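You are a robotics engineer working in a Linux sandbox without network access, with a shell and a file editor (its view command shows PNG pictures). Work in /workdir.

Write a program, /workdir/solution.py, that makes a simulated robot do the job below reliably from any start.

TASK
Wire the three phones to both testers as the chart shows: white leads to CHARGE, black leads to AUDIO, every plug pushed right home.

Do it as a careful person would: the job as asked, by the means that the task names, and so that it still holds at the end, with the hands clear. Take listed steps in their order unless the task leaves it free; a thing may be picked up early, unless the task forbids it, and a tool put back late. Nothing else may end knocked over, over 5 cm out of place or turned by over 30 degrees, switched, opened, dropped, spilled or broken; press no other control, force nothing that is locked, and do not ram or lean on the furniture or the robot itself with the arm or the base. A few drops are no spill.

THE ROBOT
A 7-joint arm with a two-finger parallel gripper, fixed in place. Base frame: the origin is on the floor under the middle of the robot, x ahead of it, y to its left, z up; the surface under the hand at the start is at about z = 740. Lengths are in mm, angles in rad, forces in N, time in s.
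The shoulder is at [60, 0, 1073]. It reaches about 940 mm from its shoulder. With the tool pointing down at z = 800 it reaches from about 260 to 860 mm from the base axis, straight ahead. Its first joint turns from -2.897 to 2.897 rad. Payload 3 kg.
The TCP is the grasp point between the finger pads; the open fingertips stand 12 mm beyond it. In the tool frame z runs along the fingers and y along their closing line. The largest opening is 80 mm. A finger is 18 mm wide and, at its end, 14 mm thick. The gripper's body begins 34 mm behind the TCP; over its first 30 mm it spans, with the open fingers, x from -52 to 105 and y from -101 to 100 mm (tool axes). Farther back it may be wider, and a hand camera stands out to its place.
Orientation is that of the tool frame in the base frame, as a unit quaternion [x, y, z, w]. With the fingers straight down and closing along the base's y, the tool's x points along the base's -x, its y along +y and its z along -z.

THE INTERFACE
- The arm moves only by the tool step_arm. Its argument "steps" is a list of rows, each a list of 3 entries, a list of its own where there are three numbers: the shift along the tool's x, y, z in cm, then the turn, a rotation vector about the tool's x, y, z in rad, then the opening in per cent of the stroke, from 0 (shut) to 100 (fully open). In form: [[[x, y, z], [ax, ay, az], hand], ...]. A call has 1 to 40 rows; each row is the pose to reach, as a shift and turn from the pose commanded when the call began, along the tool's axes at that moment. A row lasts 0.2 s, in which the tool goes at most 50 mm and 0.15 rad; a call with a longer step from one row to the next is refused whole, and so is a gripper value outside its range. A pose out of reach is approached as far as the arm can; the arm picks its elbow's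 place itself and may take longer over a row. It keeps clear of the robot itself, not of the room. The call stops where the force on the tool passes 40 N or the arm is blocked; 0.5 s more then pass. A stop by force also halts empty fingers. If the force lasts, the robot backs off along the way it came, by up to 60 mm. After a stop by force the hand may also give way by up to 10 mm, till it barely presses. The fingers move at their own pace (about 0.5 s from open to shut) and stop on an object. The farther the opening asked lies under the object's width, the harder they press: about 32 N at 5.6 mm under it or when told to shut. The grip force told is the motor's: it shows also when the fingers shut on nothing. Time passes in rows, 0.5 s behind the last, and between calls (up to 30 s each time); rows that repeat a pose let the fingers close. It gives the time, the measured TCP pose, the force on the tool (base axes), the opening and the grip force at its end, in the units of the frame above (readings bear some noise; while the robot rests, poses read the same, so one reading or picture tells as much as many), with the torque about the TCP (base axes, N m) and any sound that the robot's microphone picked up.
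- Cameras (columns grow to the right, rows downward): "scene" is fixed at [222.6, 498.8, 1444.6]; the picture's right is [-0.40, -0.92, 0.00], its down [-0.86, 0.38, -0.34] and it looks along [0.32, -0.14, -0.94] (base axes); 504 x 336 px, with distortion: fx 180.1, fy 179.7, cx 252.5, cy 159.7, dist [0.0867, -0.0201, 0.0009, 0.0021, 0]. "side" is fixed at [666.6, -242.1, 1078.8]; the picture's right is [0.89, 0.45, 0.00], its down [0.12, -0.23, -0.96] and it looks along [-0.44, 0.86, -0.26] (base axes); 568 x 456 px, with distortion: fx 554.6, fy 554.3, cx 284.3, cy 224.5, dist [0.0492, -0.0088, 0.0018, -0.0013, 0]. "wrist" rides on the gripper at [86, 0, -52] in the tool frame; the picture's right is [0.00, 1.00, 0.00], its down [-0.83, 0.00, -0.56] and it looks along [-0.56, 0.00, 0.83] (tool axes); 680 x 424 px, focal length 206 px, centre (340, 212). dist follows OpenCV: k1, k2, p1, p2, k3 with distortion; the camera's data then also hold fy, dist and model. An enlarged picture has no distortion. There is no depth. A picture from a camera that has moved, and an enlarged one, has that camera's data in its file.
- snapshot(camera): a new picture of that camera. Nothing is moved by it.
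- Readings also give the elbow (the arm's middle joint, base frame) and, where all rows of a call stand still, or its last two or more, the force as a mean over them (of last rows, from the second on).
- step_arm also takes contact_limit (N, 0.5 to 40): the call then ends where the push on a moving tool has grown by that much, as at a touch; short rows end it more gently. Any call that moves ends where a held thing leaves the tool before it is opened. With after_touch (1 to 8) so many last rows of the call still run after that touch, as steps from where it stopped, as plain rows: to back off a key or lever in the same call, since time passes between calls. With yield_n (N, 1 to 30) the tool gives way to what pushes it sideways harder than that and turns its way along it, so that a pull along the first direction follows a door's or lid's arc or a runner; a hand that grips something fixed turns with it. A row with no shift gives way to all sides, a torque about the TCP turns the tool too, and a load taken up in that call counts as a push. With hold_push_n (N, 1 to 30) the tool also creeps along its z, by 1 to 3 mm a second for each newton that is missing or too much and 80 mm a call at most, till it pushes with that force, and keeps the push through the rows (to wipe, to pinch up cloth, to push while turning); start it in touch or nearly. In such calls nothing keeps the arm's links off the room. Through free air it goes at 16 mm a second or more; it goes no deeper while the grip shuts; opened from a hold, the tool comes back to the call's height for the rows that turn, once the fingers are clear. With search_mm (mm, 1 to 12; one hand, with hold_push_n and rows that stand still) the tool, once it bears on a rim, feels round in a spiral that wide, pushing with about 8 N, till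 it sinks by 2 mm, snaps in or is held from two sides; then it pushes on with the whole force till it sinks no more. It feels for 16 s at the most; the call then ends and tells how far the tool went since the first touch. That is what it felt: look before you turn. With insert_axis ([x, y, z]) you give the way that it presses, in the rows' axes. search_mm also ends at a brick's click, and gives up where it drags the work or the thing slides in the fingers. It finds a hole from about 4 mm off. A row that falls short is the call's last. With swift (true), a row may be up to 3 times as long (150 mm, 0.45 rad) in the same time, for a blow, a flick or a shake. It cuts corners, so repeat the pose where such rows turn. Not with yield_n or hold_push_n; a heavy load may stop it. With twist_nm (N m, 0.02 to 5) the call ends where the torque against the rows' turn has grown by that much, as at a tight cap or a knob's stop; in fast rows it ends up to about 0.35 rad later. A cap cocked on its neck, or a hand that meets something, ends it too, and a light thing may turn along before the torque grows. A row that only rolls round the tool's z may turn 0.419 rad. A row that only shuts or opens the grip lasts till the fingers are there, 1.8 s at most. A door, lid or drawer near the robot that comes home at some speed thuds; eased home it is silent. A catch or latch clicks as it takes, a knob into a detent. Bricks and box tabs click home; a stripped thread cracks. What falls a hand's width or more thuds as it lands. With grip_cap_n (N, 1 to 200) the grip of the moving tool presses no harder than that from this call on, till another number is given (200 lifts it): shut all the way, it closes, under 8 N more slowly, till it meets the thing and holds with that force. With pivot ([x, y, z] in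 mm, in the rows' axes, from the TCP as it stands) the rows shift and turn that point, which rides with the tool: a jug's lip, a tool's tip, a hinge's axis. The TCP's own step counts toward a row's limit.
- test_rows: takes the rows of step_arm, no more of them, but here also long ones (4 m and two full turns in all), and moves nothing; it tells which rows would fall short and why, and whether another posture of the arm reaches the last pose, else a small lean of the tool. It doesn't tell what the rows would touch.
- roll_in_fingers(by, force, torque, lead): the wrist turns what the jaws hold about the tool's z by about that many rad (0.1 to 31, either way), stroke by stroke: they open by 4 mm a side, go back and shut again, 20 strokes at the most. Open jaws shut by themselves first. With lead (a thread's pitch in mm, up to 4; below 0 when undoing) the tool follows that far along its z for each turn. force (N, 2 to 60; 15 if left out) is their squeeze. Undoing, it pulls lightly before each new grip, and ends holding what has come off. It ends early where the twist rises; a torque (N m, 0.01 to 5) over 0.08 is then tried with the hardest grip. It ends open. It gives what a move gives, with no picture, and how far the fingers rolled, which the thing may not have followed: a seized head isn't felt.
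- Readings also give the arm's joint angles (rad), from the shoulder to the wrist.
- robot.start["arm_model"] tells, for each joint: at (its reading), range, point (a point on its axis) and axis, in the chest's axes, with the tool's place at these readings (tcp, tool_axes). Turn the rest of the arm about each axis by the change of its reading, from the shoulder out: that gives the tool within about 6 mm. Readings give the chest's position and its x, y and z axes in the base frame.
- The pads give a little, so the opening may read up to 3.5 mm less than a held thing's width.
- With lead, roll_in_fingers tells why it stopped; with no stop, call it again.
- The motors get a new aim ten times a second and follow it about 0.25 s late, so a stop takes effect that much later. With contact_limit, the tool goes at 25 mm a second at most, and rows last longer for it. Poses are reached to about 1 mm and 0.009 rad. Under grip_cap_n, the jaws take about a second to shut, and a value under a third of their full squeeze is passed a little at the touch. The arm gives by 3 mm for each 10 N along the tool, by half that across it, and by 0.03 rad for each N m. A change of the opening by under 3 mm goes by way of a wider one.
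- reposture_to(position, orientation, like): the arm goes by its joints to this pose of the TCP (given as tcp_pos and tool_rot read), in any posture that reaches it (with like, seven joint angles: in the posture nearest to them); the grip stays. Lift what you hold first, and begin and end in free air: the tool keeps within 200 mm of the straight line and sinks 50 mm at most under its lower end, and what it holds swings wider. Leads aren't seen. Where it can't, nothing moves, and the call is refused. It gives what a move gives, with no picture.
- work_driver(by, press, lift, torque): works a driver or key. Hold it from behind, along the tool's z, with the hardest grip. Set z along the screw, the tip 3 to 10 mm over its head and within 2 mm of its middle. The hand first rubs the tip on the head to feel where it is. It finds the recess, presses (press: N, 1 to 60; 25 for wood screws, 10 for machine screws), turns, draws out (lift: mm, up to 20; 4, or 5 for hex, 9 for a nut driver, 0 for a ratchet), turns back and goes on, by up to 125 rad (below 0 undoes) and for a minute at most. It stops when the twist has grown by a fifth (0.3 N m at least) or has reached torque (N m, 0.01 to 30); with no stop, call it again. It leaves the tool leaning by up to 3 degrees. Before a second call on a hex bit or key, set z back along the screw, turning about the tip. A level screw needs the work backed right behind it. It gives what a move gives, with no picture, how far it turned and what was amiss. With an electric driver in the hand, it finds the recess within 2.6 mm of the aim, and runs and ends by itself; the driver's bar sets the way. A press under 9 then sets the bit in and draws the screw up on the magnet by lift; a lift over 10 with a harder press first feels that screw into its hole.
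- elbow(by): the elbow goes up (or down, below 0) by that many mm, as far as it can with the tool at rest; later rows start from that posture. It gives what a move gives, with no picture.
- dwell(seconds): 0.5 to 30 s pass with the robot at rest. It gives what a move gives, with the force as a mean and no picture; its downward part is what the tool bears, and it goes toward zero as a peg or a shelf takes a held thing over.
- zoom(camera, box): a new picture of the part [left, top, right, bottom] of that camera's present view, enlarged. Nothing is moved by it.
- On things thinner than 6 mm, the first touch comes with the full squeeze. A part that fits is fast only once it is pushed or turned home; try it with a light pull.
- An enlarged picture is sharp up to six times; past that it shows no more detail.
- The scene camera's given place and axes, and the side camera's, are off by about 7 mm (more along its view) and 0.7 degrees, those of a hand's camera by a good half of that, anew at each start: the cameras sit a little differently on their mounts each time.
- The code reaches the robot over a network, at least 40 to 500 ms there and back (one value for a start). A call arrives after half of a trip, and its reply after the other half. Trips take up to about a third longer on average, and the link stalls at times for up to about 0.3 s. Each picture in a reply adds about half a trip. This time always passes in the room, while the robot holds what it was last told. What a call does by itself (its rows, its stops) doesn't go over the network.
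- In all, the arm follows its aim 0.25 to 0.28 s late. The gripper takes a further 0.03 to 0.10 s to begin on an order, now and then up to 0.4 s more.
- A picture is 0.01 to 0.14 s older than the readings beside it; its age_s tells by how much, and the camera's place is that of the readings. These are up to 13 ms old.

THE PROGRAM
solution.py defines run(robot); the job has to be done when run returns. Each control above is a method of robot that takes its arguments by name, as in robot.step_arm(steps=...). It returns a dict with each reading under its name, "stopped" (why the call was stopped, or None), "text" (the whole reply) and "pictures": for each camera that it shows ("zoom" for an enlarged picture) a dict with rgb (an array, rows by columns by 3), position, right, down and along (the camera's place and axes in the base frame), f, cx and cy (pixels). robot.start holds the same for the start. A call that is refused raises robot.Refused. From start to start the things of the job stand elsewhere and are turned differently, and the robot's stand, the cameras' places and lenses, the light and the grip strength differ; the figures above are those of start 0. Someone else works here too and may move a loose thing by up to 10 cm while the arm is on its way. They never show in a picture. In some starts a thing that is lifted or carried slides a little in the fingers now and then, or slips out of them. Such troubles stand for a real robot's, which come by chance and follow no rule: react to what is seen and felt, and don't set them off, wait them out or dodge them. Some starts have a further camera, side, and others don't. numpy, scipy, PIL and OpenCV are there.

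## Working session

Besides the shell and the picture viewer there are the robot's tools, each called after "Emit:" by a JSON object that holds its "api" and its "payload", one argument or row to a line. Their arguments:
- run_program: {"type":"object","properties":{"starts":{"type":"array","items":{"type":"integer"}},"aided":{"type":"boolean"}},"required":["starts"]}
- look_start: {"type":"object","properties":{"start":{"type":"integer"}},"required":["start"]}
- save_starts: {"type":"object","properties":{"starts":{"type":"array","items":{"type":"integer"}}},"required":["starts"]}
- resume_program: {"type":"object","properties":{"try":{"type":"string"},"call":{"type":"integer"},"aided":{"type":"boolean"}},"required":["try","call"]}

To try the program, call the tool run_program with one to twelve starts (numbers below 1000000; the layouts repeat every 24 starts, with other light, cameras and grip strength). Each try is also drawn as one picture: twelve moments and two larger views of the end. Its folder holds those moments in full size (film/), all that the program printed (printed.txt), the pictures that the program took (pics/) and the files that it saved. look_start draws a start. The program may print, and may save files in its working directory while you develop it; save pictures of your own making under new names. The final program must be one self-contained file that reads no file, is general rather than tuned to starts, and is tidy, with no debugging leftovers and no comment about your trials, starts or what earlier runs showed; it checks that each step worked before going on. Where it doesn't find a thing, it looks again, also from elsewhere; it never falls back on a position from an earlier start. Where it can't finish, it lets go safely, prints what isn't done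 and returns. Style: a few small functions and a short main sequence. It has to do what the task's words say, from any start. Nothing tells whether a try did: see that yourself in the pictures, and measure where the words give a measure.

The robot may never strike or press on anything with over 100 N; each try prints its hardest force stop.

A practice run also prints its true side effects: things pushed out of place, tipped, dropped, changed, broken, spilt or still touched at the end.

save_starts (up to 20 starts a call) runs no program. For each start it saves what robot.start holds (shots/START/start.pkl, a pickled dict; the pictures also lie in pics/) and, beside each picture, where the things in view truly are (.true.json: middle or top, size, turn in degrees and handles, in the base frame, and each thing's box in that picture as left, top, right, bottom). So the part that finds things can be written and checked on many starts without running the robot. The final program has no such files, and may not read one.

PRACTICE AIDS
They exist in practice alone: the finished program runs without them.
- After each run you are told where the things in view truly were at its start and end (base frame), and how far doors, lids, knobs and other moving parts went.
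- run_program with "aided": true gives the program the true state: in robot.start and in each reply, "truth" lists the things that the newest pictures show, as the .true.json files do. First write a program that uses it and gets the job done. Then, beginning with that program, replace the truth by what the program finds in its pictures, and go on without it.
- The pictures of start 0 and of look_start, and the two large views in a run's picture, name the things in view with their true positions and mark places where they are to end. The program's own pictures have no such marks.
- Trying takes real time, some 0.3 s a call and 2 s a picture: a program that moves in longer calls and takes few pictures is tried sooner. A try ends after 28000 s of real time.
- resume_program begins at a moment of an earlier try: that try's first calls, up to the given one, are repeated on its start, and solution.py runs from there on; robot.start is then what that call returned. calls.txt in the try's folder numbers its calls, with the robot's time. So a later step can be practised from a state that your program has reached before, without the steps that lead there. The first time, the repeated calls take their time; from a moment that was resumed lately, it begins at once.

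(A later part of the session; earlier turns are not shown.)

```bash
cd /workdir; cat src/50_work.py
```

```text
# ---------------------------------------------------------------- handling

# A way to take hold: the hand's pose, the width between the fingers, the way in from the side, the
# range of the opening once they are shut, the lead's heading between them, how the plug lies then,
# how far its nose dips, and whether it can go in so.
Hold = namedtuple("Hold", "pos rot width entry gaps along plug dip square")
Fit = namedtuple("Fit", "gap skew")


def hold_as_it_is(hand, kind, front):
    """The hold on a plug that is in the fingers and points at the rig."""
    return Hold(*hand.aim, 0, np.zeros(3), None, 0.0, Plug(kind, front[:2], 0.0, front[2]), 0.0, True)


def grip_pose(point, heading, lean=0.0, level=0.0):
    """The pose that has the fingers' ends at a level, on either side of a point."""
    rot = tool_axes(heading, lean)
    return lifted(point, level + 3.5 + 7 * abs(lean)) - (FINGERTIP - 3.5) * rot[:, 2], rot


def socket_lean(hand, socket):
    """The least lean with which the hand reaches a socket."""
    return next((lean for lean in (0, 0.1, 0.2) if hand.reaches(*grip_pose((-GRIP_BACK, socket[1]), 0, lean, 32))), 0.3)


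def exact_plug(views, seen, eye):
    """The exact pose and kind of a plug that was seen from `eye`."""
    tops = [TopView(seen.front - 100, seen.front + 100, 0.5).add(view) for view in views]
    between, fits = (views[0].eye + views[1].eye) / 2, []
    for kind in (k for k, build in BUILDS.items() if build.colour == BUILDS[seen.kind].colour):
        fit = fit_plug(tops, replace(seen, kind=kind), 1.6, span(6, 1.5), span(0.18, 0.06), range(0, 36, 5), eye=eye)
        fits.append(fit_plug(tops, fit, 0.9, span(1.5, 0.5), span(0.06, 0.03), span(3, 1.5), between))
    best = max(fits, key=lambda fit: fit.score)
    fine = fit_plug(tops, best, 0.4, span(0.6, 0.3), span(0.03, 0.015), span(1.4, 0.7), between)
    clearest = max(fit_plug([top], best, 0.9, [0], [0]).score for top in tops)
    return replace(fine, score=(best.score + clearest) / 2)


def seen_cable(near, plug):
    """Points along a plug's cable as far as the map shows it without a break, and its headings there."""
    cable, headings = cable_of(near, plug, 120)
    shown = np.minimum.accumulate(ndimage.maximum_filter1d(near.at(BUILDS[plug.kind].colour, cable), 5)) > 0.3
    count = max(shown.sum() - 1, 1)
    return cable[:count], headings[:count]


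def look_closer(hand, top, seen, plugs):
    """The plug as a close look shows it, and a map round it, with the others' metal tips drawn in."""
    views = look_down(hand, lifted(seen.behind(45), seen.z), 200, 2.2, (50, -50), 0.27)
    plug = exact_plug(views, seen, top.eye(seen.front))
    near = max((stereo(views, plug.behind(45), z) for z in np.linspace(plug.z, 2.3, 3)),
               key=lambda level: min(len(seen_cable(level, plug)[0]), 15))
    for other in plugs:
        if other is not seen and other.score > 0.5:
            near.draw("taken", [other.front, other.behind(2 - BUILDS[other.kind].tip)], 4, 1)
    return plug, near


def grip_spots(near, plug):
    """[(cost, point, heading, thickness)] on a plug and its cable; all else goes on the map as "other"."""
    build = BUILDS[plug.kind]
    cable, headings = seen_cable(near, plug)
    near.maps["other"] = near.maps["taken"].copy()
    near.draw("other", [plug.behind(-4), plug.behind(build.length)], build.width + 4, 0)
    near.draw("other", [plug.behind(-build.tip), plug.root, *cable], 8, 0)
    left = towards(headings + np.pi / 2)
    mingled = np.max([near.at(build.colour, cable + side * left) for side in (-6.5, -5, -3.5, 3.5, 5, 6.5)], axis=0) > 0.4
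    doubt = 6 * (np.cumsum(mingled | (near.at(build.colour, cable) < 0.5)) - 2).clip(0)
    doubt = doubt + 15 * (abs(wrap(headings - plug.heading)) - 0.6).clip(0)
    return [(0, plug.grip, plug.heading, build.width), (20, plug.behind(4), plug.heading, build.width),
            *((18 + max(k / 2, 2 * k - 20) + doubt[k], cable[k], headings[k], CABLE_WIDTH)
              for k in range(1, len(cable) - 1, 2))]


def ways_in(near, point, heading):
    """[(cost, offset)] of places near a hold where the shut fingers come down, and the plug up, clear of cables."""
    offsets = grid(span(52, 4), span(52, 4), [0])
    fingers = patch(point + offsets[:, :2], heading, span(12, 2), span(FINGER_THICKNESS + 4, 2))
    nose = patch(point + offsets[:, :2], heading, np.arange(14, 29, 2), span(8, 2))
    costs = (near.at("air", fingers).sum(1) + 0.4 * near.at("air", nose).sum(1)).clip(0, 30)
    costs += 0.2 * near.at("other", fingers).sum(1).clip(0, 25) + 0.4 * np.linalg.norm(offsets, axis=1)
    return [(costs[k], offsets[k]) for k in costs.argsort()]


def holds(hand, near, plug, socket, seated):
    """(cost, hold) for each way to take hold that the hand has room for. Shutting turns a thing square."""
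    for cost, point, along, thickness in grip_spots(near, plug):
        thin, square = thickness == CABLE_WIDTH, cost == 0 and plug.z < 12 and plug.kind == socket[0]
        level = max(min(plug.rise - 1, near.z - 4), 0) if thin else max(plug.rise - 1, 1)
        for skew, square in itertools.product(span(1.05 if thin else 0.6, 0.15), {square, False}):
            heading = along + skew if square else wrap(2 * (along + skew)) / 2
            width = thickness / np.cos(skew) + 18 * np.tan(abs(skew))
            least = socket_lean(hand, socket) if square else 0
            poses = (grip_pose(point, heading, lean, level) for lean in (0, 0.1, 0.2, 0.3) if lean >= least)
            pose = next((pose for pose in poses if hand.can(*pose, seated)), None)
            if pose and point[0] > BENCH_FRONT:
                front = point + turn(Z, skew)[:2, :2] @ (plug.front - point)
                held = Plug(plug.kind, front, wrap(plug.heading + skew), BUILDS[plug.kind].height / 2 + plug.rise)
                on_boot = np.linalg.norm(point - plug.root) < 11
                gaps = (0.8, 4.6 if on_boot else 2.85) if thin else (4.6, (thickness if square else width) + 1.5)
                crowd = (clutter(near, point, heading, width, "taken" if thin else "other")
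                         + near.at("other", patch(point, heading, span(10, 1), span(width / 2 + 1.5, 1))).sum())
                yield (cost + 14 * (cost == 0 and not square) + 12 * abs(skew) + min(0.7 * crowd, 40 + 0.1 * crowd),
                       Hold(*pose, width, None, gaps, along + skew, held, 0.055 * plug.rise, square))


def best_hold(hand, near, plug, socket, seated, misses):
    """The best way to take hold, if any: of the plug so that it can go in, else of it or its cable, to move it."""
    least, best = np.inf, None
    for cost, hold in sorted(holds(hand, near, plug, socket, seated), key=lambda option: option[0]):
        cost += 12 * sum(np.linalg.norm(hold.pos - miss.pos) < 18 and np.allclose(hold.rot, miss.rot, atol=0.7)
                         and miss.square == hold.square for miss in misses)
        if cost < least:
            effort, entry = next((way for way in ways_in(near, hold.pos[:2], bearing_of(-hold.rot[:, 0]))
                                  if hand.can(hold.pos + way[1] + HOVER * Z, hold.rot, seated)), (np.inf, None))
            if cost + effort < least:
                least, best = cost + effort, hold._replace(entry=entry)
    return best


def lower(hand, pos, past=0.0):
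    """Come down gently to a point, or a little past it; how far above it the hand ends."""
    heights = [h for h in (8, 5, 3, 1.8, 0.8, 0, -0.6, -1.2) if -past <= h < hand.aim[0][2] - pos[2]]
    hand.go(*(pos + h * Z for h in heights), step=4.5, contact_limit=3)
    return hand.pos[2] - pos[2]


def shut(hand):
    return hand.go(opening=0, rest=4)


def shuts_freely(hand):
    """Shut the fingers softly, to feel whether something wedges under them, and open them a little again."""
    free = hand.go(opening=0, rest=5, grip_cap_n=SOFT_GRIP) and hand.force[2] < 7
    return hand.go(opening=hand.gap + 3.5, rest=1, grip_cap_n=FULL_GRIP) and free


def make_room(hand):
    """Press lightly on what lies under a finger, and slide it away by opening the hand."""
    pos, rot = hand.aim
    wide = min(hand.gap + 32, 80)
    ends = pos + grid([-9, 9], np.array([-1, 1]) * (wide / 2 + FINGER_THICKNESS + 4), [-20, 10]) @ rot.T
    if not hand.hits(ends):
        hand.go(rest=1, hold_push_n=3)
        hand.go(opening=wide, rest=2, hold_push_n=3)
        hand.aim = hand.pos, rot
        hand.go(pos + 5 * Z, rest=1)


def pinch(hand, hold):
    """Take the hold, and give it as it turned out. The fingers come in shut, so no other cable gets between them."""
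    over = hold.pos + HOVER * Z
    hand.move((lifted(over + hold.entry, 90), hold.rot), lifted(over + hold.entry, 65), opening=0)
    hand.move(over + hold.entry, over + hold.entry, over, step=8, contact_limit=8)
    for attempt, wider in enumerate((0, 7, 1, 1)):
        if attempt >= 2:
            make_room(hand)
        hand.move(over, opening=hold.width + 2 * GRIP_PLAY + wider, rest=2)
        hand.settle(1.0)
        if lower(hand, hold.pos, 1.2 * (hold.gaps[0] < 1)) < 3.5:
            break
    else:
        raise Trouble("the fingers came down on something")
    hand.go(hand.aim[0] + 0.3 * Z * hand.force[2].clip(0, 6))
    if not (shuts_freely(hand) and shut(hand) and hold.gaps[0] < hand.gap < hold.gaps[1]):
        raise Trouble(f"the fingers shut to {hand.gap} mm")
    flat = -2.05 < hand.gap - BUILDS[hold.plug.kind].width < 0.1 and hand.force[2] < 3.5
    return hold._replace(square=hold.square and flat)


def let_go(hand, height=100):
    """Open a little and draw the fingers up and back; if a cable pulls, open wide and move off it."""
    if hand.opening == 0:
        hand.go(opening=hand.gap + 4.3, rest=2)
    hand.go(hand.aim[0] + 16 * Z - 5 * X, step=8)
    for aside in (0, 15, -15):
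        hand.go(opening=70 if aside else 35, grip_cap_n=FULL_GRIP)
        if aside:
            slack = lifted(hand.aim[0], min(hand.aim[0][2], 55))
            hand.go(slack + aside * hand.aim[1][:, 1] - 5 * X, step=10, contact_limit=10)
        if hand.aim[0][2] >= height or hand.go(lifted(hand.aim[0], height), step=10, contact_limit=6):
            return


def carry(hand, hold, pos, rot):
    """Draw the held lead out the way the fingers came in, and take it to a pose, nose up so that it does not kink."""
    hand.go(hand.aim[0] + HOVER * Z, step=5)
    out, start_rot = hand.aim[0] + hold.entry, hand.aim[1]
    high, above = lifted(out, CARRY_HEIGHT), lifted(pos, CARRY_HEIGHT)
    left = lifted(towards(hold.along + np.pi / 2), 0) @ start_rot
    nose_up = turn(left, np.hypot(*start_rot[:2, 2]) - 0.4)
    way = [(p, r @ nose_up if hand.can(p, r @ nose_up) else r)
           for p, r in ((high, start_rot), (high + min(-45 - high[0], 0) * X, start_rot), (above, rot))]
    if not hand.go(out, *way, (pos, rot), step=20, contact_limit=8):
        if hand.gap > 0.8:
            if hand.aim[0][2] > 55 and np.linalg.norm((hand.aim[0] - out)[:2]) > 8:
                hand.go(way[1], (high, start_rot), step=20, contact_limit=12)
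            lower(hand, lifted(hand.aim[0], out[2] - 5))
        raise Trouble("the lead is caught, or has slipped out")


def set_aside(hand, top, hold, seated):
    """Bring the held lead to where its plug can be gripped squarely, and put it down; tip over one on its edge."""
    (pos, rot), plug = hand.aim, hold.plug
    width, pivot = BUILDS[plug.kind].width, plug.behind(190)
    floor, places = FINGERTIP + 5 + 7 * np.hypot(*rot[:2, 2]), []
    trailing = ramp(np.linalg.norm(pos[:2] - plug.grip), 20, 60)
    top.draw("taken", [plug.front, plug.root], width + 3, 0)
    for grip in grid(np.arange(-255, -59, 15), plug.grip[1] + span(150, 15), [0])[:, :2]:
        shift, ahead = np.linalg.norm(grip - plug.grip), bearing_of(grip - pivot)
        spin = turn(Z, np.clip(wrap(ahead - plug.heading), *np.array([-2.2, 2.2]) - bearing_of(-rot[:, 0])))
        end = lifted(grip + (spin @ (pos - lifted(plug.grip, 0)))[:2], floor)
        if shift > 25 and abs(grip[1]) < 320 and end[0] > BENCH_FRONT and hand.can(end, spin @ rot, seated):
            square = hand.can(*grip_pose(grip + [12, 0], ahead, 0.1), seated)
            swept = top.at("taken", patch(np.linspace(plug.grip, grip, int(shift)), plug.heading, span(12, 1), [0])).sum()
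            crowd = (clutter(top, grip, ahead, width + 10) + clutter(top, grip, ahead, width - 20)
                     + clutter(top, end[:2], ahead, 0) / 2 + trailing * swept)
            places.append((shift + abs(np.linalg.norm(grip - pivot) - 176) + 25 * abs(ahead) + 300 * (not square)
                           + min(crowd, 200), end, spin @ rot))
    if not places:
        raise Trouble("there is no room for the plug")
    _, end, end_rot = min(places, key=lambda place: place[0])
    rolls = np.random.permutation([-0.85, 0.85]) if BUILDS[plug.kind].colour == "white" and 4.6 < hand.gap < 9 else []
    tipped = [pose for pose in ((lifted(end, 66), end_rot @ turn(X, roll)) for roll in rolls) if hand.can(*pose, seated)]
    carry(hand, hold, tipped[0][0] if tipped else end + 8 * Z, end_rot)
    if tipped:
        hand.go(tipped[0], rest=2, contact_limit=8)
    else:
        lower(hand, end)


def push(hand, distance, force=16.0):
    """Push toward the rig until something stops the hand firmly, and ease off."""
    hand.go(hand.aim[0] + distance * X, step=1.5, contact_limit=max(force + min(hand.force[0], 0), 3))
    hand.go(hand.aim[0] + 0.2 * min(hand.force[0] + 3, 0) * X)


def insert(hand, socket, front):
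    """Push the held plug in; `front` is its body's front in the tool frame. True if it snapped home."""
    def error():
        return hand.pos + hand.rot @ front - mouth(socket)

    def astray():
        return error()[0] > 6 or np.linalg.norm(error()[1:]) > 9 or abs(hand.gap - gap) > 1.5

    tip, gap = BUILDS[socket[0]].tip, hand.gap
    hand.heard.discard("snap")
    hand.go(hand.aim[0] + (6 - error()[0]) * X, step=2, contact_limit=5)
    if error()[0] > 1.5 - tip:
        push(hand, 9 - min(error()[0], 0))
    for force in (16, 20, 24) if socket[0] == "jack" else (16,):
        if "snap" in hand.heard or astray():
            break
        hand.go(hand.aim[0] - 1 * X)
        hand.go(rest=3, hold_push_n=10, search_mm=force / 4, insert_axis=(X @ hand.aim[1]).tolist())
        hand.aim = hand.pos, hand.aim[1]
        if not astray():
            push(hand, 9 - min(error()[0], 0), force)
    jammed = -0.5 * tip < error()[0] < 0.5 and abs(error()[1]) < 2 and abs(error()[2]) < 6
    if jammed and "snap" not in hand.heard and not astray():
        hand.go(opening=gap + 3.5, rest=2)
        hand.go(hand.aim[0] - error()[2] * Z, rest=2)
        if shut(hand) and not astray():
            push(hand, 9 - min(error()[0], 0), 20)
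    return "snap" in hand.heard


def plug_in(hand, top, hold, socket, seated):
    """Carry the held plug to its socket and push it home, if need be at another slant; else put it down."""
    plug, build, gap = hold.plug, BUILDS[hold.plug.kind], hand.gap
    middle = (lifted(plug.behind(build.length / 2), plug.z) - hand.pos) @ hand.rot * [1, 0, 1]
    most = 0.45 - np.hypot(*hold.rot[:2, 2])
    likely = min(hold.dip, most)
    for attempt, dip in enumerate((likely, likely + 0.2 if likely + 0.15 < most else likely - 0.2)):
        rot = turn(Y, -dip) @ turn(Z, -plug.heading) @ hold.rot
        front = middle + build.length / 2 * X @ rot
        ready = mouth(socket) - (build.tip + 6) * X - rot @ front
        if attempt == 0:
            carry(hand, hold, ready + [-25, 0, 18], rot)
        if hand.go((ready - 8 * X, rot), ready - 8 * X, ready, step=8, contact_limit=6):
            hand.go(rest=2)
            hand.settle()
        if abs(hand.gap - gap) > 2.5:
            raise Trouble("the plug slipped out")
        if insert(hand, socket, front):
            return
        hand.move(hand.aim[0] + (ready[0] - 8 - hand.aim[0][0]) * X, step=4)
    set_aside(hand, top, hold_as_it_is(hand, plug.kind, hand.aim[0] + rot @ front), seated)
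    raise Trouble("the plug did not go in")


def fit_in_view(view, socket):
    """How far the plug in a socket stands out from home and how far it is askew, or None if there is no plug."""
    def strip(skew, shift, xs, ys):
        return top.at(build.colour, patch((0, socket[1] + shift), skew, xs, ys)).reshape(len(ys), -1)

    def contrast(pose):
        return sum(strip(*pose, xs, [0.8 - half, half - 0.8]).sum() - strip(*pose, xs, [-0.8 - half, half + 0.8]).sum()
                   for xs, half in ((np.arange(-build.length, -9), build.width / 2), (-build.length - np.arange(4, 10), 2.3)))

    build = BUILDS[socket[0]]
    top = TopView((-100, socket[1] - 50), (0, socket[1] + 50), 0.25, SOCKET_HEIGHT).add(view)
    skew, shift = max(itertools.product(span(0.3, 0.02), span(1.5, 0.5)), key=lambda pose: contrast(pose) - 2 * abs(pose[0]))
    xs = np.arange(-build.length - 22, -12, 0.25)
    xs = xs[top.at("seen", np.c_[xs, 0 * xs + socket[1]]) == 1]
    widths = 0.25 * strip(skew, shift, xs, span(build.width / 2 + 1, 0.25)).sum(0)
    slope = (-build.length - view.eye[0]) / (view.eye[2] - SOCKET_HEIGHT)
    rear = 0.5 - build.length - (0 if socket[0] == "jack" else 0.35 * build.height * slope)
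    gaps = np.arange(-1.5, build.tip + 1, 0.1)
    models = np.interp(xs + gaps[:, None] - rear, [-BOOT - 0.3, -BOOT + 0.3, -0.4, 0.4], [CABLE_WIDTH, 4.4, 5.4, build.width])
    scales = (np.median(widths / models, axis=1, keepdims=True)).clip(0.85, 1.05)
    gap = gaps[((scales * models - widths) ** 2).clip(0, build.width ** 2 / 4).sum(1).argmin()]
    body, boot = widths[xs > rear - gap], widths[abs(xs - rear + gap + 5) < 3]
    found = gap < build.tip and len(body) and np.median(body) > 0.7 * build.width and np.median(boot) > 2
    return Fit(gap, skew) if found else None


def fit_of(hand, socket):
    """The fit of a socket's plug, or None; one that does not seem nearly home is viewed from the sides too."""
    fits = []
    for side in (0, 40, -40):
        fit = fit_in_view(look_down(hand, mouth(socket) - 30 * X, 200, 4.5, (side,))[0], socket)
        fits += [fit] if fit else []
        if fit and fit.gap < 2.5:
            break
    return min(fits, default=None)


def grip_boot(hand, socket, fit):
    """Grip the plug in a socket by its boot, and set it straight; True if the fingers have it."""
    lean = socket_lean(hand, socket)
    back = fit.gap + BUILDS[socket[0]].length + 11 + 8 * lean
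    pos, rot = grip_pose((-back, socket[1]), 0, lean, SOCKET_HEIGHT - 4.5)
    aside = -back * fit.skew * Y
    hand.move((pos + aside + 60 * Z, rot), pos + aside + 12 * Z, opening=14, rest=2)
    hand.settle()
    if lower(hand, pos + aside) > 3 or not shut(hand) or hand.gap < 0.8:
        return False
    hand.go(hand.aim[0] - 1.2 * aside, hand.aim[0] - aside, step=2, contact_limit=12)
    return True


def push_again(hand, socket, fit):
    """Push home a plug that stands out of its socket; gives its fit then, or None if no plug is in it."""
    there = grip_boot(hand, socket, fit)
    if there:
        push(hand, fit.gap + 9, 20)
    let_go(hand)
    return fit_of(hand, socket) if there or fit.gap < 2.5 else None


def draw_out(hand, top, socket):
    """Unplug a lead and lift it, which draws its other end out into the open; gives the hold on it."""
    spots = grid([-190], socket[1] + span(195, 15), [0])[:, :2]
    spots = spots[abs(spots[:, 1]) < 280]
    spot = spots[top.at("taken", patch(spots, 0, span(70, 2), span(44, 2))).sum(1).argmin()]
    if not grip_boot(hand, socket, Fit(0, 0)):
        raise Trouble("the plug in the socket could not be gripped")
    out, rot = hand.aim[0] - 35 * X, hand.aim[1]
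    hand.move(out, step=3)
    clear = lifted(out - 20 * X, CARRY_HEIGHT)
    hand.go(clear, lifted(spot, CARRY_HEIGHT), lifted(spot, DRAW_HEIGHT), step=20, contact_limit=8)
    hand.move(clear, out, step=15, rest=2)
    return hold_as_it_is(hand, socket[0], mouth(socket) - 35 * X)


def filled(hand, sockets):
    """Those of the sockets that have a plug; one that is askew, or stands out more than the others, is pushed home."""
    fits = {socket: fit_of(hand, socket) for socket in SOCKETS if socket in sockets}
    usual = np.clip(np.median([0, 0] + [fit.gap for fit in fits.values() if fit]), -0.7, 0.4)
    for socket, (gap, skew) in itertools.product(fits, ((0.85, 0.09), (0.9, 0.09), (1.2, 0.11))):
        if fits[socket] and (fits[socket].gap > usual + gap or abs(fits[socket].skew) > skew):
            fits[socket] = push_again(hand, socket, fits[socket])
    return {socket for socket, fit in fits.items() if fit and fit.gap < 2.5}
```

```bash
cd /workdir; cat src/20_rig.py src/dev_log.py src/dev_common.py; cat tmp/sv2.py tmp/t7.py; ls runs | tail -15; grep -n '\*\*' runs/028_start243/log.txt | cut -c1-330 | head -120
```

```text
# ---------------------------------------------------------------- the rig and its chart

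def colours(rgb):
    r, g, b = cv2.split(cv2.GaussianBlur(rgb, (0, 0), 0.8).astype(np.float32) + 6)
    return {"green": ramp(g / np.maximum(r, b), 1.05, 1.25),
            "navy": ramp(b / r, 0.7, 0.85) * ramp(g / b, 1.25, 1.1) * ramp(g, 140, 100),
            "phone": ramp(r / g, 2.0, 2.6) * ramp(b / g, 0.6, 0.8) + ramp(b / r, 1.3, 1.7)
                     + ramp(g / b, 2.4, 3.2) * ramp(g / r, 0.68, 0.76),
            "wood": ramp(r / b, 1.5, 1.9) * ramp(r / g, 2.0, 1.8) * ramp(r / g, 1.1, 1.2)}


def match_rig(view, xs, ys, yaws, z):
    """(score, origin, yaw) of the rig's pose whose coloured parts fit the view best."""
    maps = colours(view.rgb)
    tester = np.vstack([grid([4, 33, 70, 112], [-48, 48], [70]), grid([75, 112], [0], [70]),
                        grid([0], [-48, 48], [6, 45]), grid([0], [0], [26])])
    phone = np.vstack([grid([0], [-25, -12, 14], [38]), grid([86, 104], [-18, 18], [43])])
    marks = [("green", tester - TESTER_Y * Y, 0.35), ("navy", tester + TESTER_Y * Y, 0.2),
             ("phone", np.vstack([phone + k * PHONE_PITCH * Y for k in (-1, 0, 1)]), 0.35),
             ("wood", grid([-15], np.arange(-240, 241, 60), [0]), 0.1)]
    origins, found = grid(xs, ys, [z]), []
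    for yaw in yaws:
        score = np.prod([(0.02 + view.sample(origins[:, None] + points @ turn(Z, yaw).T, maps[name],
                                             cv2.BORDER_CONSTANT).mean(1)) ** weight
                         for name, points, weight in marks], axis=0)
        found.append((score.max(), origins[score.argmax()], yaw))
    return max(found, key=lambda f: f[0])


def locate_rig(view, z):
    wide = np.arange(-480, 481, 12)
    facing = bearing_of(view.axes[:, 2])
    x, y, _ = view.eye + turn(Z, facing) @ (330 * X)
    _, (x, y, _), yaw = match_rig(view, x + wide, y + wide, facing + np.radians(np.arange(-70, 71, 5)), z)
    near = np.arange(-21, 22, 3)
    return match_rig(view, x + near, y + near, yaw + np.radians(np.arange(-5, 5.1, 0.5)), z)


def swing_to(hand, bearing, radius, height):
    """Go on an arc round the robot, facing outward."""
    now = bearing_of(hand.pos - hand.shoulder)
    arc = [np.array([hand.shoulder[0] + radius * np.cos(a), hand.shoulder[1] + radius * np.sin(a), height])
           for a in np.linspace(now, bearing, 2 + int(abs(bearing - now) / 0.3))]
    hand.go(*arc[:-1], (arc[-1], tool_axes(bearing)), opening=80, rest=2)


def find_rig(hand):
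    """Set the hand's frame on the rig, roughly: look from before it until the estimate settles."""
    first = bearing_of(hand.pos - hand.shoulder)
    for bearing in (0.6 * first, 0.0, 0.8, -0.8, 1.5, -1.5):
        swing_to(hand, bearing, 420, BENCH_HEIGHT + 320)
        score, origin, yaw = locate_rig(hand.look(), BENCH_HEIGHT)
        for _ in range(4):
            if score < 0.25:
                break
            hand.set_frame(origin, yaw)
            hand.go((np.array([-130.0, 0, 260]), tool_axes(0, 0.15)), rest=2)
            score, shift, more = locate_rig(hand.look(), 0)
            origin, yaw = hand.origin + hand.axes @ shift, yaw + more
            if score > 0.5 and np.linalg.norm(shift) < 25 and abs(more) < 0.08:
                hand.set_frame(origin, yaw)
                return
        hand.set_frame(np.zeros(3), 0)
    raise Trouble("the rig was not found")


def peak(scores, row, col):
    """The place of a maximum, to a fraction of a cell."""
    def offset(a, b, c):
        return 0.5 * (a - c) / min(a - 2 * b + c, -1e-9)
    if not (0 < row < scores.shape[0] - 1 and 0 < col < scores.shape[1] - 1):
        return np.array([row, col], float)
    return np.array([row + offset(*scores[row - 1:row + 2, col]), col + offset(*scores[row, col - 1:col + 2])])


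def spot_sockets(view, reach, cell=0.2):
    """[(socket, pixel)] of the pale socket rims, sought up to `reach` from where they should be."""
    pale, scores = view.rgb.min(2).astype(np.float32), {}
    for socket in SOCKETS:
        if view.shows(mouth(socket), 25):
            w, h = np.divide(SOCKET_RIM[socket[0]], 2)
            u, v = np.meshgrid(span(w + 1.2, cell), span(h + 1.2, cell))
            out = np.hypot(u, v) - w if socket[0] == "jack" else np.maximum(abs(u) - w, abs(v) - h)
            rim = np.exp(-((out + 0.3) / 0.45) ** 2).astype(np.float32)
            face = view.sample(sheet(mouth(socket), Y, Z, span(u.max() + reach, cell), span(v.max() + reach, cell)), pale)
            scores[socket] = cv2.matchTemplate(face, rim, cv2.TM_CCOEFF_NORMED)
    if not scores:
        return []
    together = sum(ndimage.maximum_filter(s, 7).clip(0) ** 2 for s in scores.values())
    row, col = np.unravel_index(ndimage.gaussian_filter(together, 2).argmax(), together.shape)
    rows, cols = np.indices(together.shape)
    found = []
    for socket, score in scores.items():
        best = np.unravel_index(np.where(np.hypot(rows - row, cols - col) < 9, score, -1).argmax(), score.shape)
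        if score[best] > 0.55:
            dz, dy = (peak(score, *best) - score.shape[0] // 2) * cell
            found.append((socket, view.project(mouth(socket) + dy * Y + dz * Z)))
    return found


def fit_rig(hand, views, reach):
    """Fit the rig's pose and the camera's mount to the sockets in the views; the errors in mm."""
    spots = [spot_sockets(view, reach) for view in views]
    origin, yaw = hand.origin, bearing_of(hand.axes[:, 0])

    def errors(p):
        out = []
        for view, found in zip(views, spots):
            view.place(p[3:], origin + lifted(p, 0), turn(Z, yaw + p[2]))
            out += [(view.project(mouth(s)) - pixel) * np.linalg.norm(mouth(s) - view.eye) / view.f
                    for s, pixel in found]
        return np.concatenate(out + [p[3:6] * 0.01, p[6:] * 8])

    fit = least_squares(errors, np.r_[np.zeros(3), hand.mount], loss="cauchy", f_scale=reach / 10,
                        x_scale=[1, 1, 0.005, 1, 1, 1, 0.005, 0.005, 0.005])
    hand.mount = fit.x[3:]
    hand.set_frame(origin + lifted(fit.x, 0), yaw + fit.x[2])
    return np.linalg.norm(errors(fit.x)[:-6].reshape(-1, 2), axis=1)


def calibrate(hand):
    """Find the rig exactly, and the camera's true mount with it; gives the views taken."""
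    views = []
    for extra in (0, 15, 30):
        for y, heading, lean, back, up in ((198, 0, 0.3, 70, 50), (190, 0.6, 0.1, 75, 55), (50, -0.5, -0.1, 65, 70),
                                           (-50, 0.55, -0.15, 65, 70), (-190, -0.55, 0, 75, 55), (-198, 0, 0.25, 70, 50)):
            target = np.array([0, y, SOCKET_HEIGHT])
            pos = target + turn(Z, heading) @ [-back - extra, 0, up + extra]
            hand.go((pos, tool_axes(heading, lean)), opening=80, rest=3)
            views.append(hand.look(target, 3))
        for reach in (14, 7, 4, 2):
            errors = fit_rig(hand, views, reach)
        if (errors < 0.4).sum() >= max(15, 0.75 * len(errors)):
            return views
    raise Trouble("the sockets could not be measured")


def glyph(view, points):
    """The pale character in the middle of a patch, cut out and brought to one size."""
    patch = view.sample(points, view.rgb.min(2))
    _, ink = cv2.threshold(patch, 0, 1, cv2.THRESH_BINARY | cv2.THRESH_OTSU)
    count, labels, stats, middles = cv2.connectedComponentsWithStats(ink)
    off_middle = np.linalg.norm(middles - np.divide(ink.shape[::-1], 2), axis=1) / ink.shape[0]
    k = max(range(1, count), key=lambda i: stats[i, 4] * (off_middle[i] < 0.25), default=0)
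    left, top, w, h, _ = stats[k]
    cut = cv2.resize((labels == k)[top:top + h, left:left + w].astype(np.float32), (24, 32))
    cut = cv2.GaussianBlur(cut, (0, 0), 1.2).ravel()
    return unit(cut - cut.mean())


def best_order(scores):
    """For each row of a square table its column, and how clearly that beats the next best order."""
    ranked = sorted((sum(scores[i][j] for i, j in enumerate(order)), order)
                    for order in itertools.permutations(range(len(scores))))
    return ranked[-1][1], ranked[-1][0] - ranked[-2][0]


def read_chart(hand, views):
    """The six links, each a pair (tester socket, phone socket)."""
    def label(socket):
        at = mouth(socket) + 14.5 * Z
        view = max((v for v in views if v.shows(at, 45)), key=lambda v: unit(at - v.eye)[0])
        return glyph(view, sheet(at, -Y, -Z, np.arange(-10, 10, 0.2), np.arange(-8, 8, 0.2)))

    up = turn(Y, CHART_LEAN) @ Z
    board, middle = sheet(CHART_FOOT * X, -Y, up, np.arange(-130, 131), np.arange(260, 50, -1)), 0.0
    for back, height in ((160, 230), (190, 210), (130, 260), (160, 230)):
        hand.travel(np.array([-back, middle, height]), tool_axes(0, 0.25), 80)
        view = hand.look(np.array([130, middle, 95]), 2.4)
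        r, g, b = cv2.split(view.rgb.astype(np.float32))
        tints = [(r - g).clip(0), (b - r).clip(0), (g - b).clip(0)]
        cells = [cv2.blur(view.sample(board, tint), (96, 36), borderType=cv2.BORDER_CONSTANT) for tint in tints]
        rows = [board[np.unravel_index(cell.argmax(), cell.shape)] for cell in cells]
        middle = np.median(rows, axis=0)[1]
        phones, sure = best_order([[view.sample(sheet([0, y, 38], Y, Z, [-32, -18, -12, 12, 22], [-2, 0, 2]), tint).mean() / 50
                                    for _, y in PHONE_USB] for tint in tints])
        links = []
        for side, tester, phone in ((1, CHARGE, PHONE_USB), (-1, AUDIO, PHONE_JACK)):
            printed = [glyph(view, sheet(row + side * CHART_COLUMN * Y, -Y, -up, np.arange(-20, 20, 0.4),
                                         np.arange(-17, 17, 0.4))) for row in rows]
            order, margin = best_order(np.array(printed) @ np.array([label(s) for s in tester]).T)
            links += [(tester[i], phone[j]) for i, j in zip(order, phones)]
            sure = min(sure, margin)
        if sure > 0.2 and np.diff(sorted(row[2] for row in rows)).min() > 25:
            return links
    raise Trouble("the chart could not be read")


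MAX_STEPS=48
def _fmt(e): return f'{e.kind[0]}({e.front[0]:.0f},{e.front[1]:.0f},{np.degrees(e.heading):.0f}|{e.score*100:.0f})' if isinstance(e,Plug) else f'[{e[0][0]}{e[1]:.0f}]'
def _hook(name, after=None, before=None):
    f=globals()[name]
    def g(*a,**k):
        if before: before(*a,**k)
        t=_time.process_time()
        try: r=f(*a,**k)
        except Trouble as e: _log(f'!! {name}: {e}'); raise
        if after: after(r,_time.process_time()-t,*a,**k)
        return r
    globals()[name]=g
_H=[None]; _tag=['x']; _step=[0]
_look=Hand.look
def _look2(self,*a,**k):
    v=_look(self,*a,**k); _H[0]=self
    _pk.dump(dict(picture={k: x for k, x in v.picture.items() if k != 'rgb'}, eye=v.eye, axes=v.axes, pos=self.pos, rot=self.rot, truth=_truth(self), rgb=cv2.imencode('.jpg',v.rgb,[1,97,cv2.IMWRITE_JPEG_SAMPLING_FACTOR,cv2.IMWRITE_JPEG_SAMPLING_FACTOR_444])[1]), open(f'v{_step[0]:02d}_{_ncall[0]:04d}_{_tag[0]}.pkl','wb'))
    return v
Hand.look=_look2
def _truth(h):
    out=[]
    for t in h.robot.truth or []:
        if 'plug' in t['name']:
            c=(np.array(t['centre'])-h.origin)@h.axes; out.append((t['name'].split()[0],c,wrap(np.radians(t['yaw']+90)-np.arctan2(h.axes[1,0],h.axes[0,0])),t['tilt']))
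    return out
def _near_truth(h,p):
    T=_truth(h)
    if not T: return ''
    n,c,hd,tilt=min(T,key=lambda t:np.linalg.norm(t[1][:2]-p[:2])); f=c[:2]+{'wide':11.5,'slim':11,'black':8}[n]*towards(hd)
    return f' TRUE {n} front {np.round(f,1)} z{c[2]:.1f} h{np.degrees(hd):.0f} tilt{tilt}' if np.linalg.norm(c[:2]-p[:2])<25 else ''
def _settag(t):
    def f(*a,**k): _tag[0]=t
    return f
def _sv(hand,seated,doubts,y):
    _tag[0]='survey'; _step[0]+=1; _log(f'===== step {_step[0]} call {_ncall[0]} seated',' '.join(_fmt(s) for s in SOCKETS if s in seated),'y',y); _pk.dump((hand.origin,hand.axes,hand.mount,hand.shoulder,set(seated)),open(f'f{_step[0]:02d}.pkl','wb'))
_hook('survey',before=_sv,after=lambda r,t,*a,**k:_log(f'** survey {t:.1f}s',' '.join(map(_fmt,r[1])),'extra '+' '.join(map(_fmt,r[2])) if r[2] else ''))
_hook('pair_up',after=lambda r,t,*a:_log(f'** leads {t:.1f}s',' '.join(_fmt(a)+'~'+_fmt(b) for a,b in r)))
_hook('next_move',after=lambda r,t,*a:r and _log(f'** move',_fmt(r[0]),'->',_fmt(r[1])))
_hook('odd_move',after=lambda r,t,*a:_log(f'** move',_fmt(r[0]),'->',_fmt(r[1]),'ODD'))
_hook('look_closer',before=_settag('hover'),after=lambda r,t,h,top,p,*a:_log(f'** exact {t:.1f}s',_fmt(r[0]),np.round(r[0].front,1),f'z {r[0].z:.1f} p 0',_near_truth(h,r[0].grip)))
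_hook('best_hold',after=lambda r,t,h,near,p,*a:_log('!! best_hold: the plug cannot be reached') if r is None else _log(f'** hold {t:.1f}s','SQUARE' if r.square else 'cable' if r.gaps[0]<1 else 'plug',np.round(r.pos),f'h{np.degrees(bearing_of(-r.rot[:,0])):.0f} lean {np.hypot(*r.rot[:2,2]):.1f} skew {wrap(r.plug.heading-p.heading):.2f} w{r.width:.1f} entry',r.entry[:2],'clutter',round(float(clutter(near,r.pos[:2],bearing_of(-r.rot[:,0]),r.width,'other')))))
_hook('set_aside',before=lambda *a:_log('** set_aside',_fmt(a[2].plug)),after=lambda r,t,h,*a:_log(f'** put down {t:.1f}s',np.round(h.pos)))
_hook('make_room',before=lambda h:_log('** make room')); _hook('plug_in'); _hook('carry'); _hook('draw_out',before=lambda h,top,s:_log('** draw out',_fmt(s)))
_hook('push_again',before=lambda h,s,g:_log('** push again',_fmt(s),np.round(g,2)))
def _pinched(r,t,h,hold):
    _tag[0]='grip'; h.look(h.pos+h.rot@[0,0,9],6); _log('** gripped gap',h.gap,'DOWNGRADED' if hold.square and not r.square else '','above',round(h.pos[2]-hold.pos[2],1),_near_truth(h,h.pos))
_hook('pinch',after=_pinched)
def _pre(h,s,front):
    _tag[0]='held'; h.look(h.pos+h.rot@[0,0,9],6); _log('** ready:',_fmt(s),'front at',np.round(h.pos+h.rot@front-[0,s[1],35],1),_near_truth(h,h.pos))
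_hook('insert',before=_pre,after=lambda r,t,h,s,front:_log('** pushed',r,'snap' in h.heard,np.round(h.pos+h.rot@front-[0,s[1],35],1)))
_hook('fit_of',before=_settag('seat'))
_hook('fit_in_view',after=lambda r,t,v,s:_log('** seat',_fmt(s),r if r is None else f'{r.gap:.2f} sk{np.degrees(r.skew):.0f}',_near_truth(_H[0],mouth(s)-[10,0,0])))
_hook('calibrate',after=lambda r,t,h:_log('** frame',h.origin,h.mount[:3],np.degrees(h.mount[3:]),h.shoulder))
_hook('read_chart',after=lambda r,t,*a:_log('** links',[(a[1],b[1]) for a,b in r]))
_print=print
def print(*a,**k):
    if not str(a[0]).startswith('Try'): _print(f'{_step[0]} steps:',*a,**k)
    _log('PRINT',*a)
# ---- development only
import pickle as _pk, time as _time, functools as _ft
from PIL import Image as _Im
np.set_printoptions(precision=2, suppress=True, linewidth=170)
def _save_view(name, v, **extra):
    _Im.fromarray(v.rgb).save(name + '.png', compress_level=3)
    _pk.dump(dict(picture={k: x for k, x in v.picture.items() if k != 'rgb'}, eye=v.eye, axes=v.axes, **extra), open(name + '.pkl', 'wb'))
def _trace(name, show=lambda r: r):
    f = globals()[name]
    @_ft.wraps(f)
    def g(*a, **k):
        t = _time.process_time(); r = f(*a, **k)
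        print(f'  [{name} {_time.process_time()-t:.1f}s]', show(r)); return r
    globals()[name] = g
_logf=None
def _log(*a):
    global _logf
    if _logf is None: _logf=open('log.txt','w')
    _logf.write(' '.join(map(str,a))+'\n'); _logf.flush()
_ncall=[0]
def _why(s): return '' if not s else 'touch' if 'changed by as much' in s else 'STOP '+s[:160]
class _Spy:
    def __init__(s,robot): s._r=robot; s.start=robot.start; s.Refused=robot.Refused; s.hand=None; s.truth=robot.start.get('truth')
    def __getattr__(s,name):
        f=getattr(s._r,name)
        def g(**k):
            r=f(**k); _ncall[0]+=1
            if r.get('truth'): s.truth=r['truth']
            if name not in('zoom','snapshot','test_rows') and s.hand:
                h=s.hand; old=h.reading; h.reading=r
                o=' '.join(f'{a[:7]}={np.round(b,1)}' for a,b in k.items() if a not in('steps','position','orientation'))
                hd=np.degrees(np.arctan2(h.rot[0,1]*-1,h.rot[1,1]))
                _log(f"{_ncall[0]} t{r['clock']:.0f} {name[:6]} n{len(k.get('steps',[]))} {o or ''} pos {np.round(h.pos,1)} h{hd:.0f} F {np.round(h.force,1)} gap {h.gap} G{r.get('gripper_force')} J {np.round(r['joint angles'],1)} {_why(r['stopped'])} {r.get('sound') or ''}")
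                if 'search_mm' in k or 'heard' in r['text'] or 'sound' in r['text']: _log('   TEXT',' | '.join(l for l in r['text'].split('\n') if not l.startswith(('clock','tcp','tool_','force','moment','finger','gripper','joint','elbow','chest'))))
                h.reading=old
            return r
        return g
_Hand_init=Hand.__init__
def _init(self,robot):
    spy=_Spy(robot); spy.hand=self; _Hand_init(self,spy)
Hand.__init__=_init
from t7 import *
from mkset import rgbmap
def draw(a):
    d,st=a; top,T,fr=load_top(d,st); seated=fr[4]; M=rgbmap(d,st)
    plugs,short,more=S.loose_plugs(top,seated,[])
    M=np.ascontiguousarray(M.transpose(1,0,2)[::-1,::-1]); px=lambda p:(int(429-p[1]),int(149-p[0]))
    for p in plugs:
        cv2.arrowedLine(M,px(p.behind(-14)),px(p.behind(-30)),(255,0,0),1,tipLength=0.4); cv2.putText(M,f'{p.kind[0]}{p.score*100:.0f}',px(p.behind(-34)),0,0.4,(0,0,255),1)
    for n,c,h,t in T: cv2.circle(M,px(c),2,(0,255,0),-1)
    cv2.putText(M,f"{d.split('start')[1]}:{st} "+' '.join(map(f2,seated)),(5,80),0,0.45,(255,255,255),1)
    return M[60:490]
if __name__=='__main__':
    C=[(f'/workdir/runs/{sys.argv[1]}_start'+a.split(':')[0],int(a.split(':')[1])) for a in sys.argv[2:]]
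    with Pool(2) as p: tile(p.map(draw,C),2,'/tmp/a.png')
from surv import *
from multiprocessing import Pool
cv2.setNumThreads(1)
links=[(('wide', 166.0), ('slim', 89.0)), (('wide', 230.0), ('slim', 3.0)), (('wide', 198.0), ('slim', -83.0)), (('jack', -198.0), ('jack', 62.0)), (('jack', -230.0), ('jack', -24.0)), (('jack', -166.0), ('jack', -110.0))]
def f2(e): return fmt(e) if isinstance(e,S.Plug) else f'[{e[0][0]}{e[1]:.0f}]'
def one(a):
    d,st=a; top,T,fr=load_top(d,st); seated=fr[4]; t=time.process_time()
    plugs,short,more=S.loose_plugs(top,seated,[])
    leads=S.pair_up(top,plugs,links,seated,[])
    due=sum(not seated.issuperset(l) for l in links)
    used=[e for l in leads for e in l]
    low=[l for l in leads if any(isinstance(e,S.Plug) and e.score<0.6 for e in l)]
    left=[p for p in plugs if p not in used and p.score>0.55]
    if low or left or len(leads)<due or more: return f"{d.split('start')[1]}:{st} {time.process_time()-t:.0f}s {len(leads)}/{due} {'more' if more else ''} "+' '.join(f2(a)+'~'+f2(b) for a,b in low)+(' LEFT '+' '.join(map(f2,left)) if left else '')
from mkset import CASES
if __name__=='__main__':
    with Pool(2) as p: print('\n'.join(r for r in p.map(one,CASES) if r))
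027_start214
027_start220
027_start223
028_start240
028_start241
028_start242
028_start243
028_start245
028_start246
028_start249
028_start251
028_start253
028_start257
028_start258
028_start263
10:** frame [406.61 632.73 740.  ] [-8.26  0.65 -1.38] [ 0.14 -0.2  -0.1 ] [-692.72 -202.04  333.  ]
13:** links [(166.0, 89.0), (230.0, 3.0), (198.0, -83.0), (-198.0, 62.0), (-230.0, -24.0), (-166.0, -110.0)]
16:** survey 0.6s w(-61,160,0|100) w(-59,231,-34|95) w(-44,74,-2|86) s(-46,32,-2|99) s(-62,118,-2|99) s(-83,195,-37|91) s(-171,378,6|46) j(-62,-54,2|86) j(-68,-17,-2|86) j(-85,-145,-17|86) j(-69,-107,-17|79) j(-123,-190,-30|68) j(-146,-227,-32|62) j(-292,-82,-81|34) 
17:** leads 1.1s w(-61,160,0|100)~s(-62,118,-2|99) w(-59,231,-34|95)~s(-83,195,-37|91) w(-44,74,-2|86)~s(-46,32,-2|99) j(-62,-54,2|86)~j(-68,-17,-2|86) j(-85,-145,-17|86)~j(-69,-107,-17|79) j(-123,-190,-30|68)~j(-146,-227,-32|62)
18:** move w(-44,74,-2|86) -> [w166]
21:** exact 0.4s w(-43,74,-2|100) [-43.5  74.1] z 3.5 p 0 
22:** hold 0.1s SQUARE [-57.  75.  14.] h-2 lean 0.0 skew 0.00 w16.0 entry [0. 0.] clutter 0
31:** gripped gap 15.0  above 0.6 
37:** ready: [w166] front at [-15.    0.3   0.2] 
42:** pushed True True [ 0.3  0.7 -0.1]
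51:** survey 1.6s w(-61,160,0|100) w(-59,231,-34|94) s(-45,32,-2|100) s(-61,118,-2|99) s(-82,195,-37|92) s(-163,377,4|46) s(-129,164,174|37) j(-61,-54,2|95) j(-85,-145,-17|92) j(-68,-16,0|90) j(-70,-107,-17|84) j(-123,-190,-30|70) j(-146,-227,-32|56) j(-297,-48,97|36) 
52:** leads 1.5s w(-61,160,0|100)~s(-61,118,-2|99) w(-59,231,-34|94)~s(-82,195,-37|92) s(-45,32,-2|100)~[w166] j(-61,-54,2|95)~j(-68,-16,0|90) j(-85,-145,-17|92)~j(-70,-107,-17|84) j(-123,-190,-30|70)~j(-146,-227,-32|56)
53:** move s(-45,32,-2|100) -> [s89]
56:** exact 0.4s s(-45,32,-3|100) [-45.1  31.7] z 2.8 p 0 
57:** hold 0.1s SQUARE [-59.  32.  14.] h-3 lean 0.0 skew 0.00 w12.0 entry [0. 0.] clutter 0
67:** gripped gap 10.7  above 1.0 
74:** ready: [s89] front at [-13.2   0.6   0.1] 
81:** pushed True True [-2.3  0.1 -1.6]
88:** survey 0.7s w(-60,160,-2|100) w(-58,231,-30|92) s(-61,118,-2|99) s(-82,195,-37|92) s(-172,378,6|37) s(-194,165,172|35) j(-61,-54,2|96) j(-68,-17,-2|93) j(-69,-107,-17|92) j(-86,-145,-17|85) j(-146,-227,-32|64) j(-124,-191,-32|61) j(-292,-83,-81|33) 
89:** leads 0.9s w(-60,160,-2|100)~s(-61,118,-2|99) w(-58,231,-30|92)~s(-82,195,-37|92) j(-61,-54,2|96)~j(-68,-17,-2|93) j(-69,-107,-17|92)~j(-86,-145,-17|85) j(-146,-227,-32|64)~j(-124,-191,-32|61)
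90:** move j(-124,-191,-32|61) -> [j-198]
93:** exact 0.3s j(-124,-189,-30|63) [-124.5 -189.1] z 4.3 p 0 
94:** hold 0.1s SQUARE [-137. -182.   14.] h-30 lean 0.0 skew 0.00 w8.0 entry [0. 0.] clutter 0
103:** gripped gap 6.7  above -0.3 
111:** ready: [j-198] front at [-20.1  -0.2   0.6] 
118:** pushed True True [0.  0.3 0.3]
125:** survey 0.7s w(-61,160,0|99) w(-59,231,-34|93) w(-117,165,4|30) s(-61,118,-2|100) s(-83,195,-37|92) s(-200,377,180|40) s(-194,165,172|35) j(-62,-54,2|95) j(-68,-107,-17|92) j(-68,-17,0|90) j(-85,-145,-17|86) j(-143,-228,-13|73) j(-294,-70,-84|33) 
126:** leads 1.0s w(-61,160,0|99)~s(-61,118,-2|100) w(-59,231,-34|93)~s(-83,195,-37|92) j(-62,-54,2|95)~j(-68,-17,0|90) j(-68,-107,-17|92)~j(-85,-145,-17|86) j(-143,-228,-13|73)~[j-198]
127:** move j(-143,-228,-13|73) -> [j62]
130:** exact 0.4s j(-143,-226,-12|73) [-143.2 -226.4] z 5.0 p 0 
131:** hold 0.1s SQUARE [-157. -224.   13.] h-12 lean 0.0 skew 0.00 w8.0 entry [0. 0.] clutter 0
140:** gripped gap 6.7  above -0.3 
149:** ready: [j62] front at [-20.3   0.   -0.4] 
154:** pushed True True [-0.2 -0.3 -0.5]
161:** survey 0.8s w(-61,160,0|98) w(-59,231,-32|92) s(-62,118,-2|100) s(-82,195,-37|93) s(-167,379,5|53) s(-180,166,173|36) j(-62,-52,5|89) j(-68,-16,0|86) j(-69,-107,-19|84) j(-86,-145,-17|70) 
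162:** leads 0.6s w(-61,160,0|98)~s(-62,118,-2|100) w(-59,231,-32|92)~s(-82,195,-37|93) j(-62,-52,5|89)~j(-68,-16,0|86) j(-69,-107,-19|84)~j(-86,-145,-17|70)
163:** move j(-62,-52,5|89) -> [j-230]
166:** exact 0.4s j(-62,-53,3|90) [-62.4 -52.8] z 5.7 p 0 
167:** hold 0.1s SQUARE [-76. -54.  14.] h3 lean 0.0 skew 0.00 w8.0 entry [0. 0.] clutter 0
177:** gripped gap 6.6  above -0.5 
183:** ready: [j-230] front at [-19.9  -0.3   0.1] 
188:** pushed True True [-0.1  0.4  0.1]
197:** survey 2.1s w(-61,160,0|100) w(-58,232,-34|94) s(-62,118,-2|100) s(-82,195,-37|92) s(-158,379,5|43) s(-187,165,172|35) j(-21,-138,-6|90) j(-17,4,-13|74) j(-84,-146,-2|38) j(-79,-146,-73|34) j(-142,-110,159|33) 
198:** leads 0.8s w(-61,160,0|100)~s(-62,118,-2|100) w(-58,232,-34|94)~s(-82,195,-37|92) j(-21,-138,-6|90)~[j-230]
199:** move j(-21,-138,-6|90) -> [j-24]
202:** exact 0.4s j(-22,-137,-8|74) [ -21.7 -137.4] z 6.2 p 0 
203:** hold 0.1s cable [ -56. -133.   12.] h-5 lean 0.0 skew 0.00 w3.3 entry [0. 0.] clutter 0
213:** gripped gap 3.6  above -0.3 
214:** set_aside j(-22,-137,-8|0)
218:** put down 0.2s [-81. -93.  17.]
227:** survey 1.9s w(-61,160,0|100) w(-59,232,-34|93) s(-62,118,-2|99) s(-82,196,-34|93) s(-160,378,4|45) s(-189,165,172|36) j(-39,-86,19|92) j(-17,5,-15|73) j(-73,-155,-2|55) 
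228:** leads 0.5s w(-61,160,0|100)~s(-62,118,-2|99) w(-59,232,-34|93)~s(-82,196,-34|93) j(-39,-86,19|92)~[j-230]
229:** move j(-39,-86,19|92) -> [j-24]
232:** exact 0.3s j(-40,-86,16|92) [-40.4 -85.7] z 7.8 p 0 
233:** hold 0.1s SQUARE [-55. -90.  14.] h16 lean 0.1 skew 0.00 w8.0 entry [0. 0.] clutter 0
243:** gripped gap 6.9  above -0.3 
249:** ready: [j-24] front at [-19.8  -0.4   0.3] 
256:** pushed True True [-1.4  0.4  1. ]
265:** survey 2.0s w(-61,160,0|100) w(-59,231,-34|95) s(-61,118,-2|100) s(-83,195,-37|92) s(-187,165,174|34) s(-206,119,166|29) j(-60,-161,0|76) j(-13,9,-32|41) 
266:** leads 0.3s w(-61,160,0|100)~s(-61,118,-2|100) w(-59,231,-34|95)~s(-83,195,-37|92)
267:** move w(-59,231,-34|95) -> [w230]
270:** exact 0.4s w(-58,230,-34|100) [-58.2 230.4] z 3.5 p 0 
271:** hold 0.1s SQUARE [-71. 239.  15.] h-34 lean 0.2 skew 0.00 w16.0 entry [0. 0.] clutter 0
281:** gripped gap 14.8  above 0.2 
287:** ready: [w230] front at [-14.7   0.2  -0.2] 
292:** pushed True True [ 1.1  0.7 -0.7]
301:** survey 1.7s w(-61,160,0|100) s(-61,118,-2|100) s(-79,194,-19|95) s(-156,379,5|47) s(-190,165,172|35) j(-59,-162,-2|72) j(-15,10,-32|47) 
302:** leads 0.6s w(-61,160,0|100)~s(-61,118,-2|100) s(-79,194,-19|95)~[w230]
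303:** move s(-79,194,-19|95) -> [s3]
306:** exact 0.4s s(-78,195,-17|99) [-78.3 194.6] z 2.8 p 0 
307:** hold 0.1s SQUARE [-92. 199.  14.] h-17 lean 0.0 skew 0.00 w12.0 entry [0. 0.] clutter 0
317:** gripped gap 10.8  above -1.2 
324:** ready: [s3] front at [-12.7  -0.2  -0.5] 
331:** pushed True True [-0.4 -0.2 -0. ]
340:** survey 1.4s w(-61,160,0|99) w(-82,168,10|28) s(-62,118,-2|99) s(-155,377,4|44) j(-60,-161,0|77) j(-13,9,-32|48) 
341:** leads 0.3s w(-61,160,0|99)~s(-62,118,-2|99)
342:** move w(-61,160,0|99) -> [w198]
345:** exact 0.4s w(-60,160,-3|90) [-60.5 159.5] z 3.5 p 0 
346:** hold 0.1s SQUARE [-75. 160.  14.] h-3 lean 0.1 skew 0.00 w16.0 entry [-12. -20.] clutter 0
356:** gripped gap 15.0  above -1.0 
362:** ready: [w198] front at [-15.    0.1   0.3] 
369:** pushed True True [ 0.   0.5 -0. ]
378:** survey 1.3s s(-59,118,11|99) s(-160,377,4|47) j(-60,-162,-2|71) j(-13,9,-32|48) j(-141,-63,161|36) 
379:** leads 0.4s s(-59,118,11|99)~[w198]
380:** move s(-59,118,11|99) -> [s-83]
383:** exact 0.4s s(-59,118,11|100) [-59.  118.2] z 2.8 p 0 
384:** hold 0.1s SQUARE [-73. 116.  14.] h11 lean 0.0 skew 0.00 w12.0 entry [4. 4.] clutter 0
394:** gripped gap 10.8  above 0.5 
400:** ready: [s-83] front at [-12.6  -0.1   0.4] 
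405:** pushed True True [0.3 0.2 0. ]
414:** survey 1.7s j(-60,-161,0|65) j(-12,9,-32|40) 
415:** leads 0.1s 
416:** move j(-60,-161,0|65) -> [j-166] ODD
419:** exact 0.4s j(-63,-160,-0|70) [ -63.2 -160. ] z 5.7 p 0 
420:** hold 0.1s cable [-118. -159.   12.] h-6 lean 0.0 skew 0.00 w3.3 entry [0. 0.] clutter 0
430:** gripped gap 1.4  above 0.1 
431:** set_aside j(-63,-160,-0|0)
435:** put down 0.3s [-129. -181.   18.]
444:** survey 1.7s j(-75,-200,-9|78) j(-13,9,-32|40) 
445:** leads 0.1s 
446:** move j(-75,-200,-9|78) -> [j-166] ODD
449:** exact 0.4s j(-76,-198,-12|75) [ -76.  -197.9] z 7.7 p 0 
450:** hold 0.1s SQUARE [ -90. -195.   14.] h-12 lean 0.0 skew 0.00 w8.0 entry [-4. -4.] clutter 0
460:** gripped gap 7.2  above 0.7 
466:** ready: [j-166] front at [-19.8  -0.    0.5] 
474:** pushed True True [0.  0.3 1.1]
483:** survey 1.7s j(-15,10,-32|49) 
484:** leads 0.1s 
485:** move j(-15,10,-32|49) -> [j-110] ODD
488:** exact 0.4s j(-17,9,-35|41) [-16.9   8.5] z 4.2 p 0 
498:** survey 2.2s j(-114,-73,-17|37) 
499:** leads 0.1s 
500:** move j(-114,-73,-17|37) -> [j-110] ODD
503:** exact 0.4s j(-115,-74,-16|47) [-115.3  -73.6] z 7.8 p 0 
513:** survey 1.4s  
515:** seat [w230] 1.00 sk0 
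517:** seat [w198] -0.10 sk0 
519:** seat [w166] 0.70 sk3 
521:** seat [s89] 0.20 sk0 
523:** seat [s3] -0.30 sk0 
```

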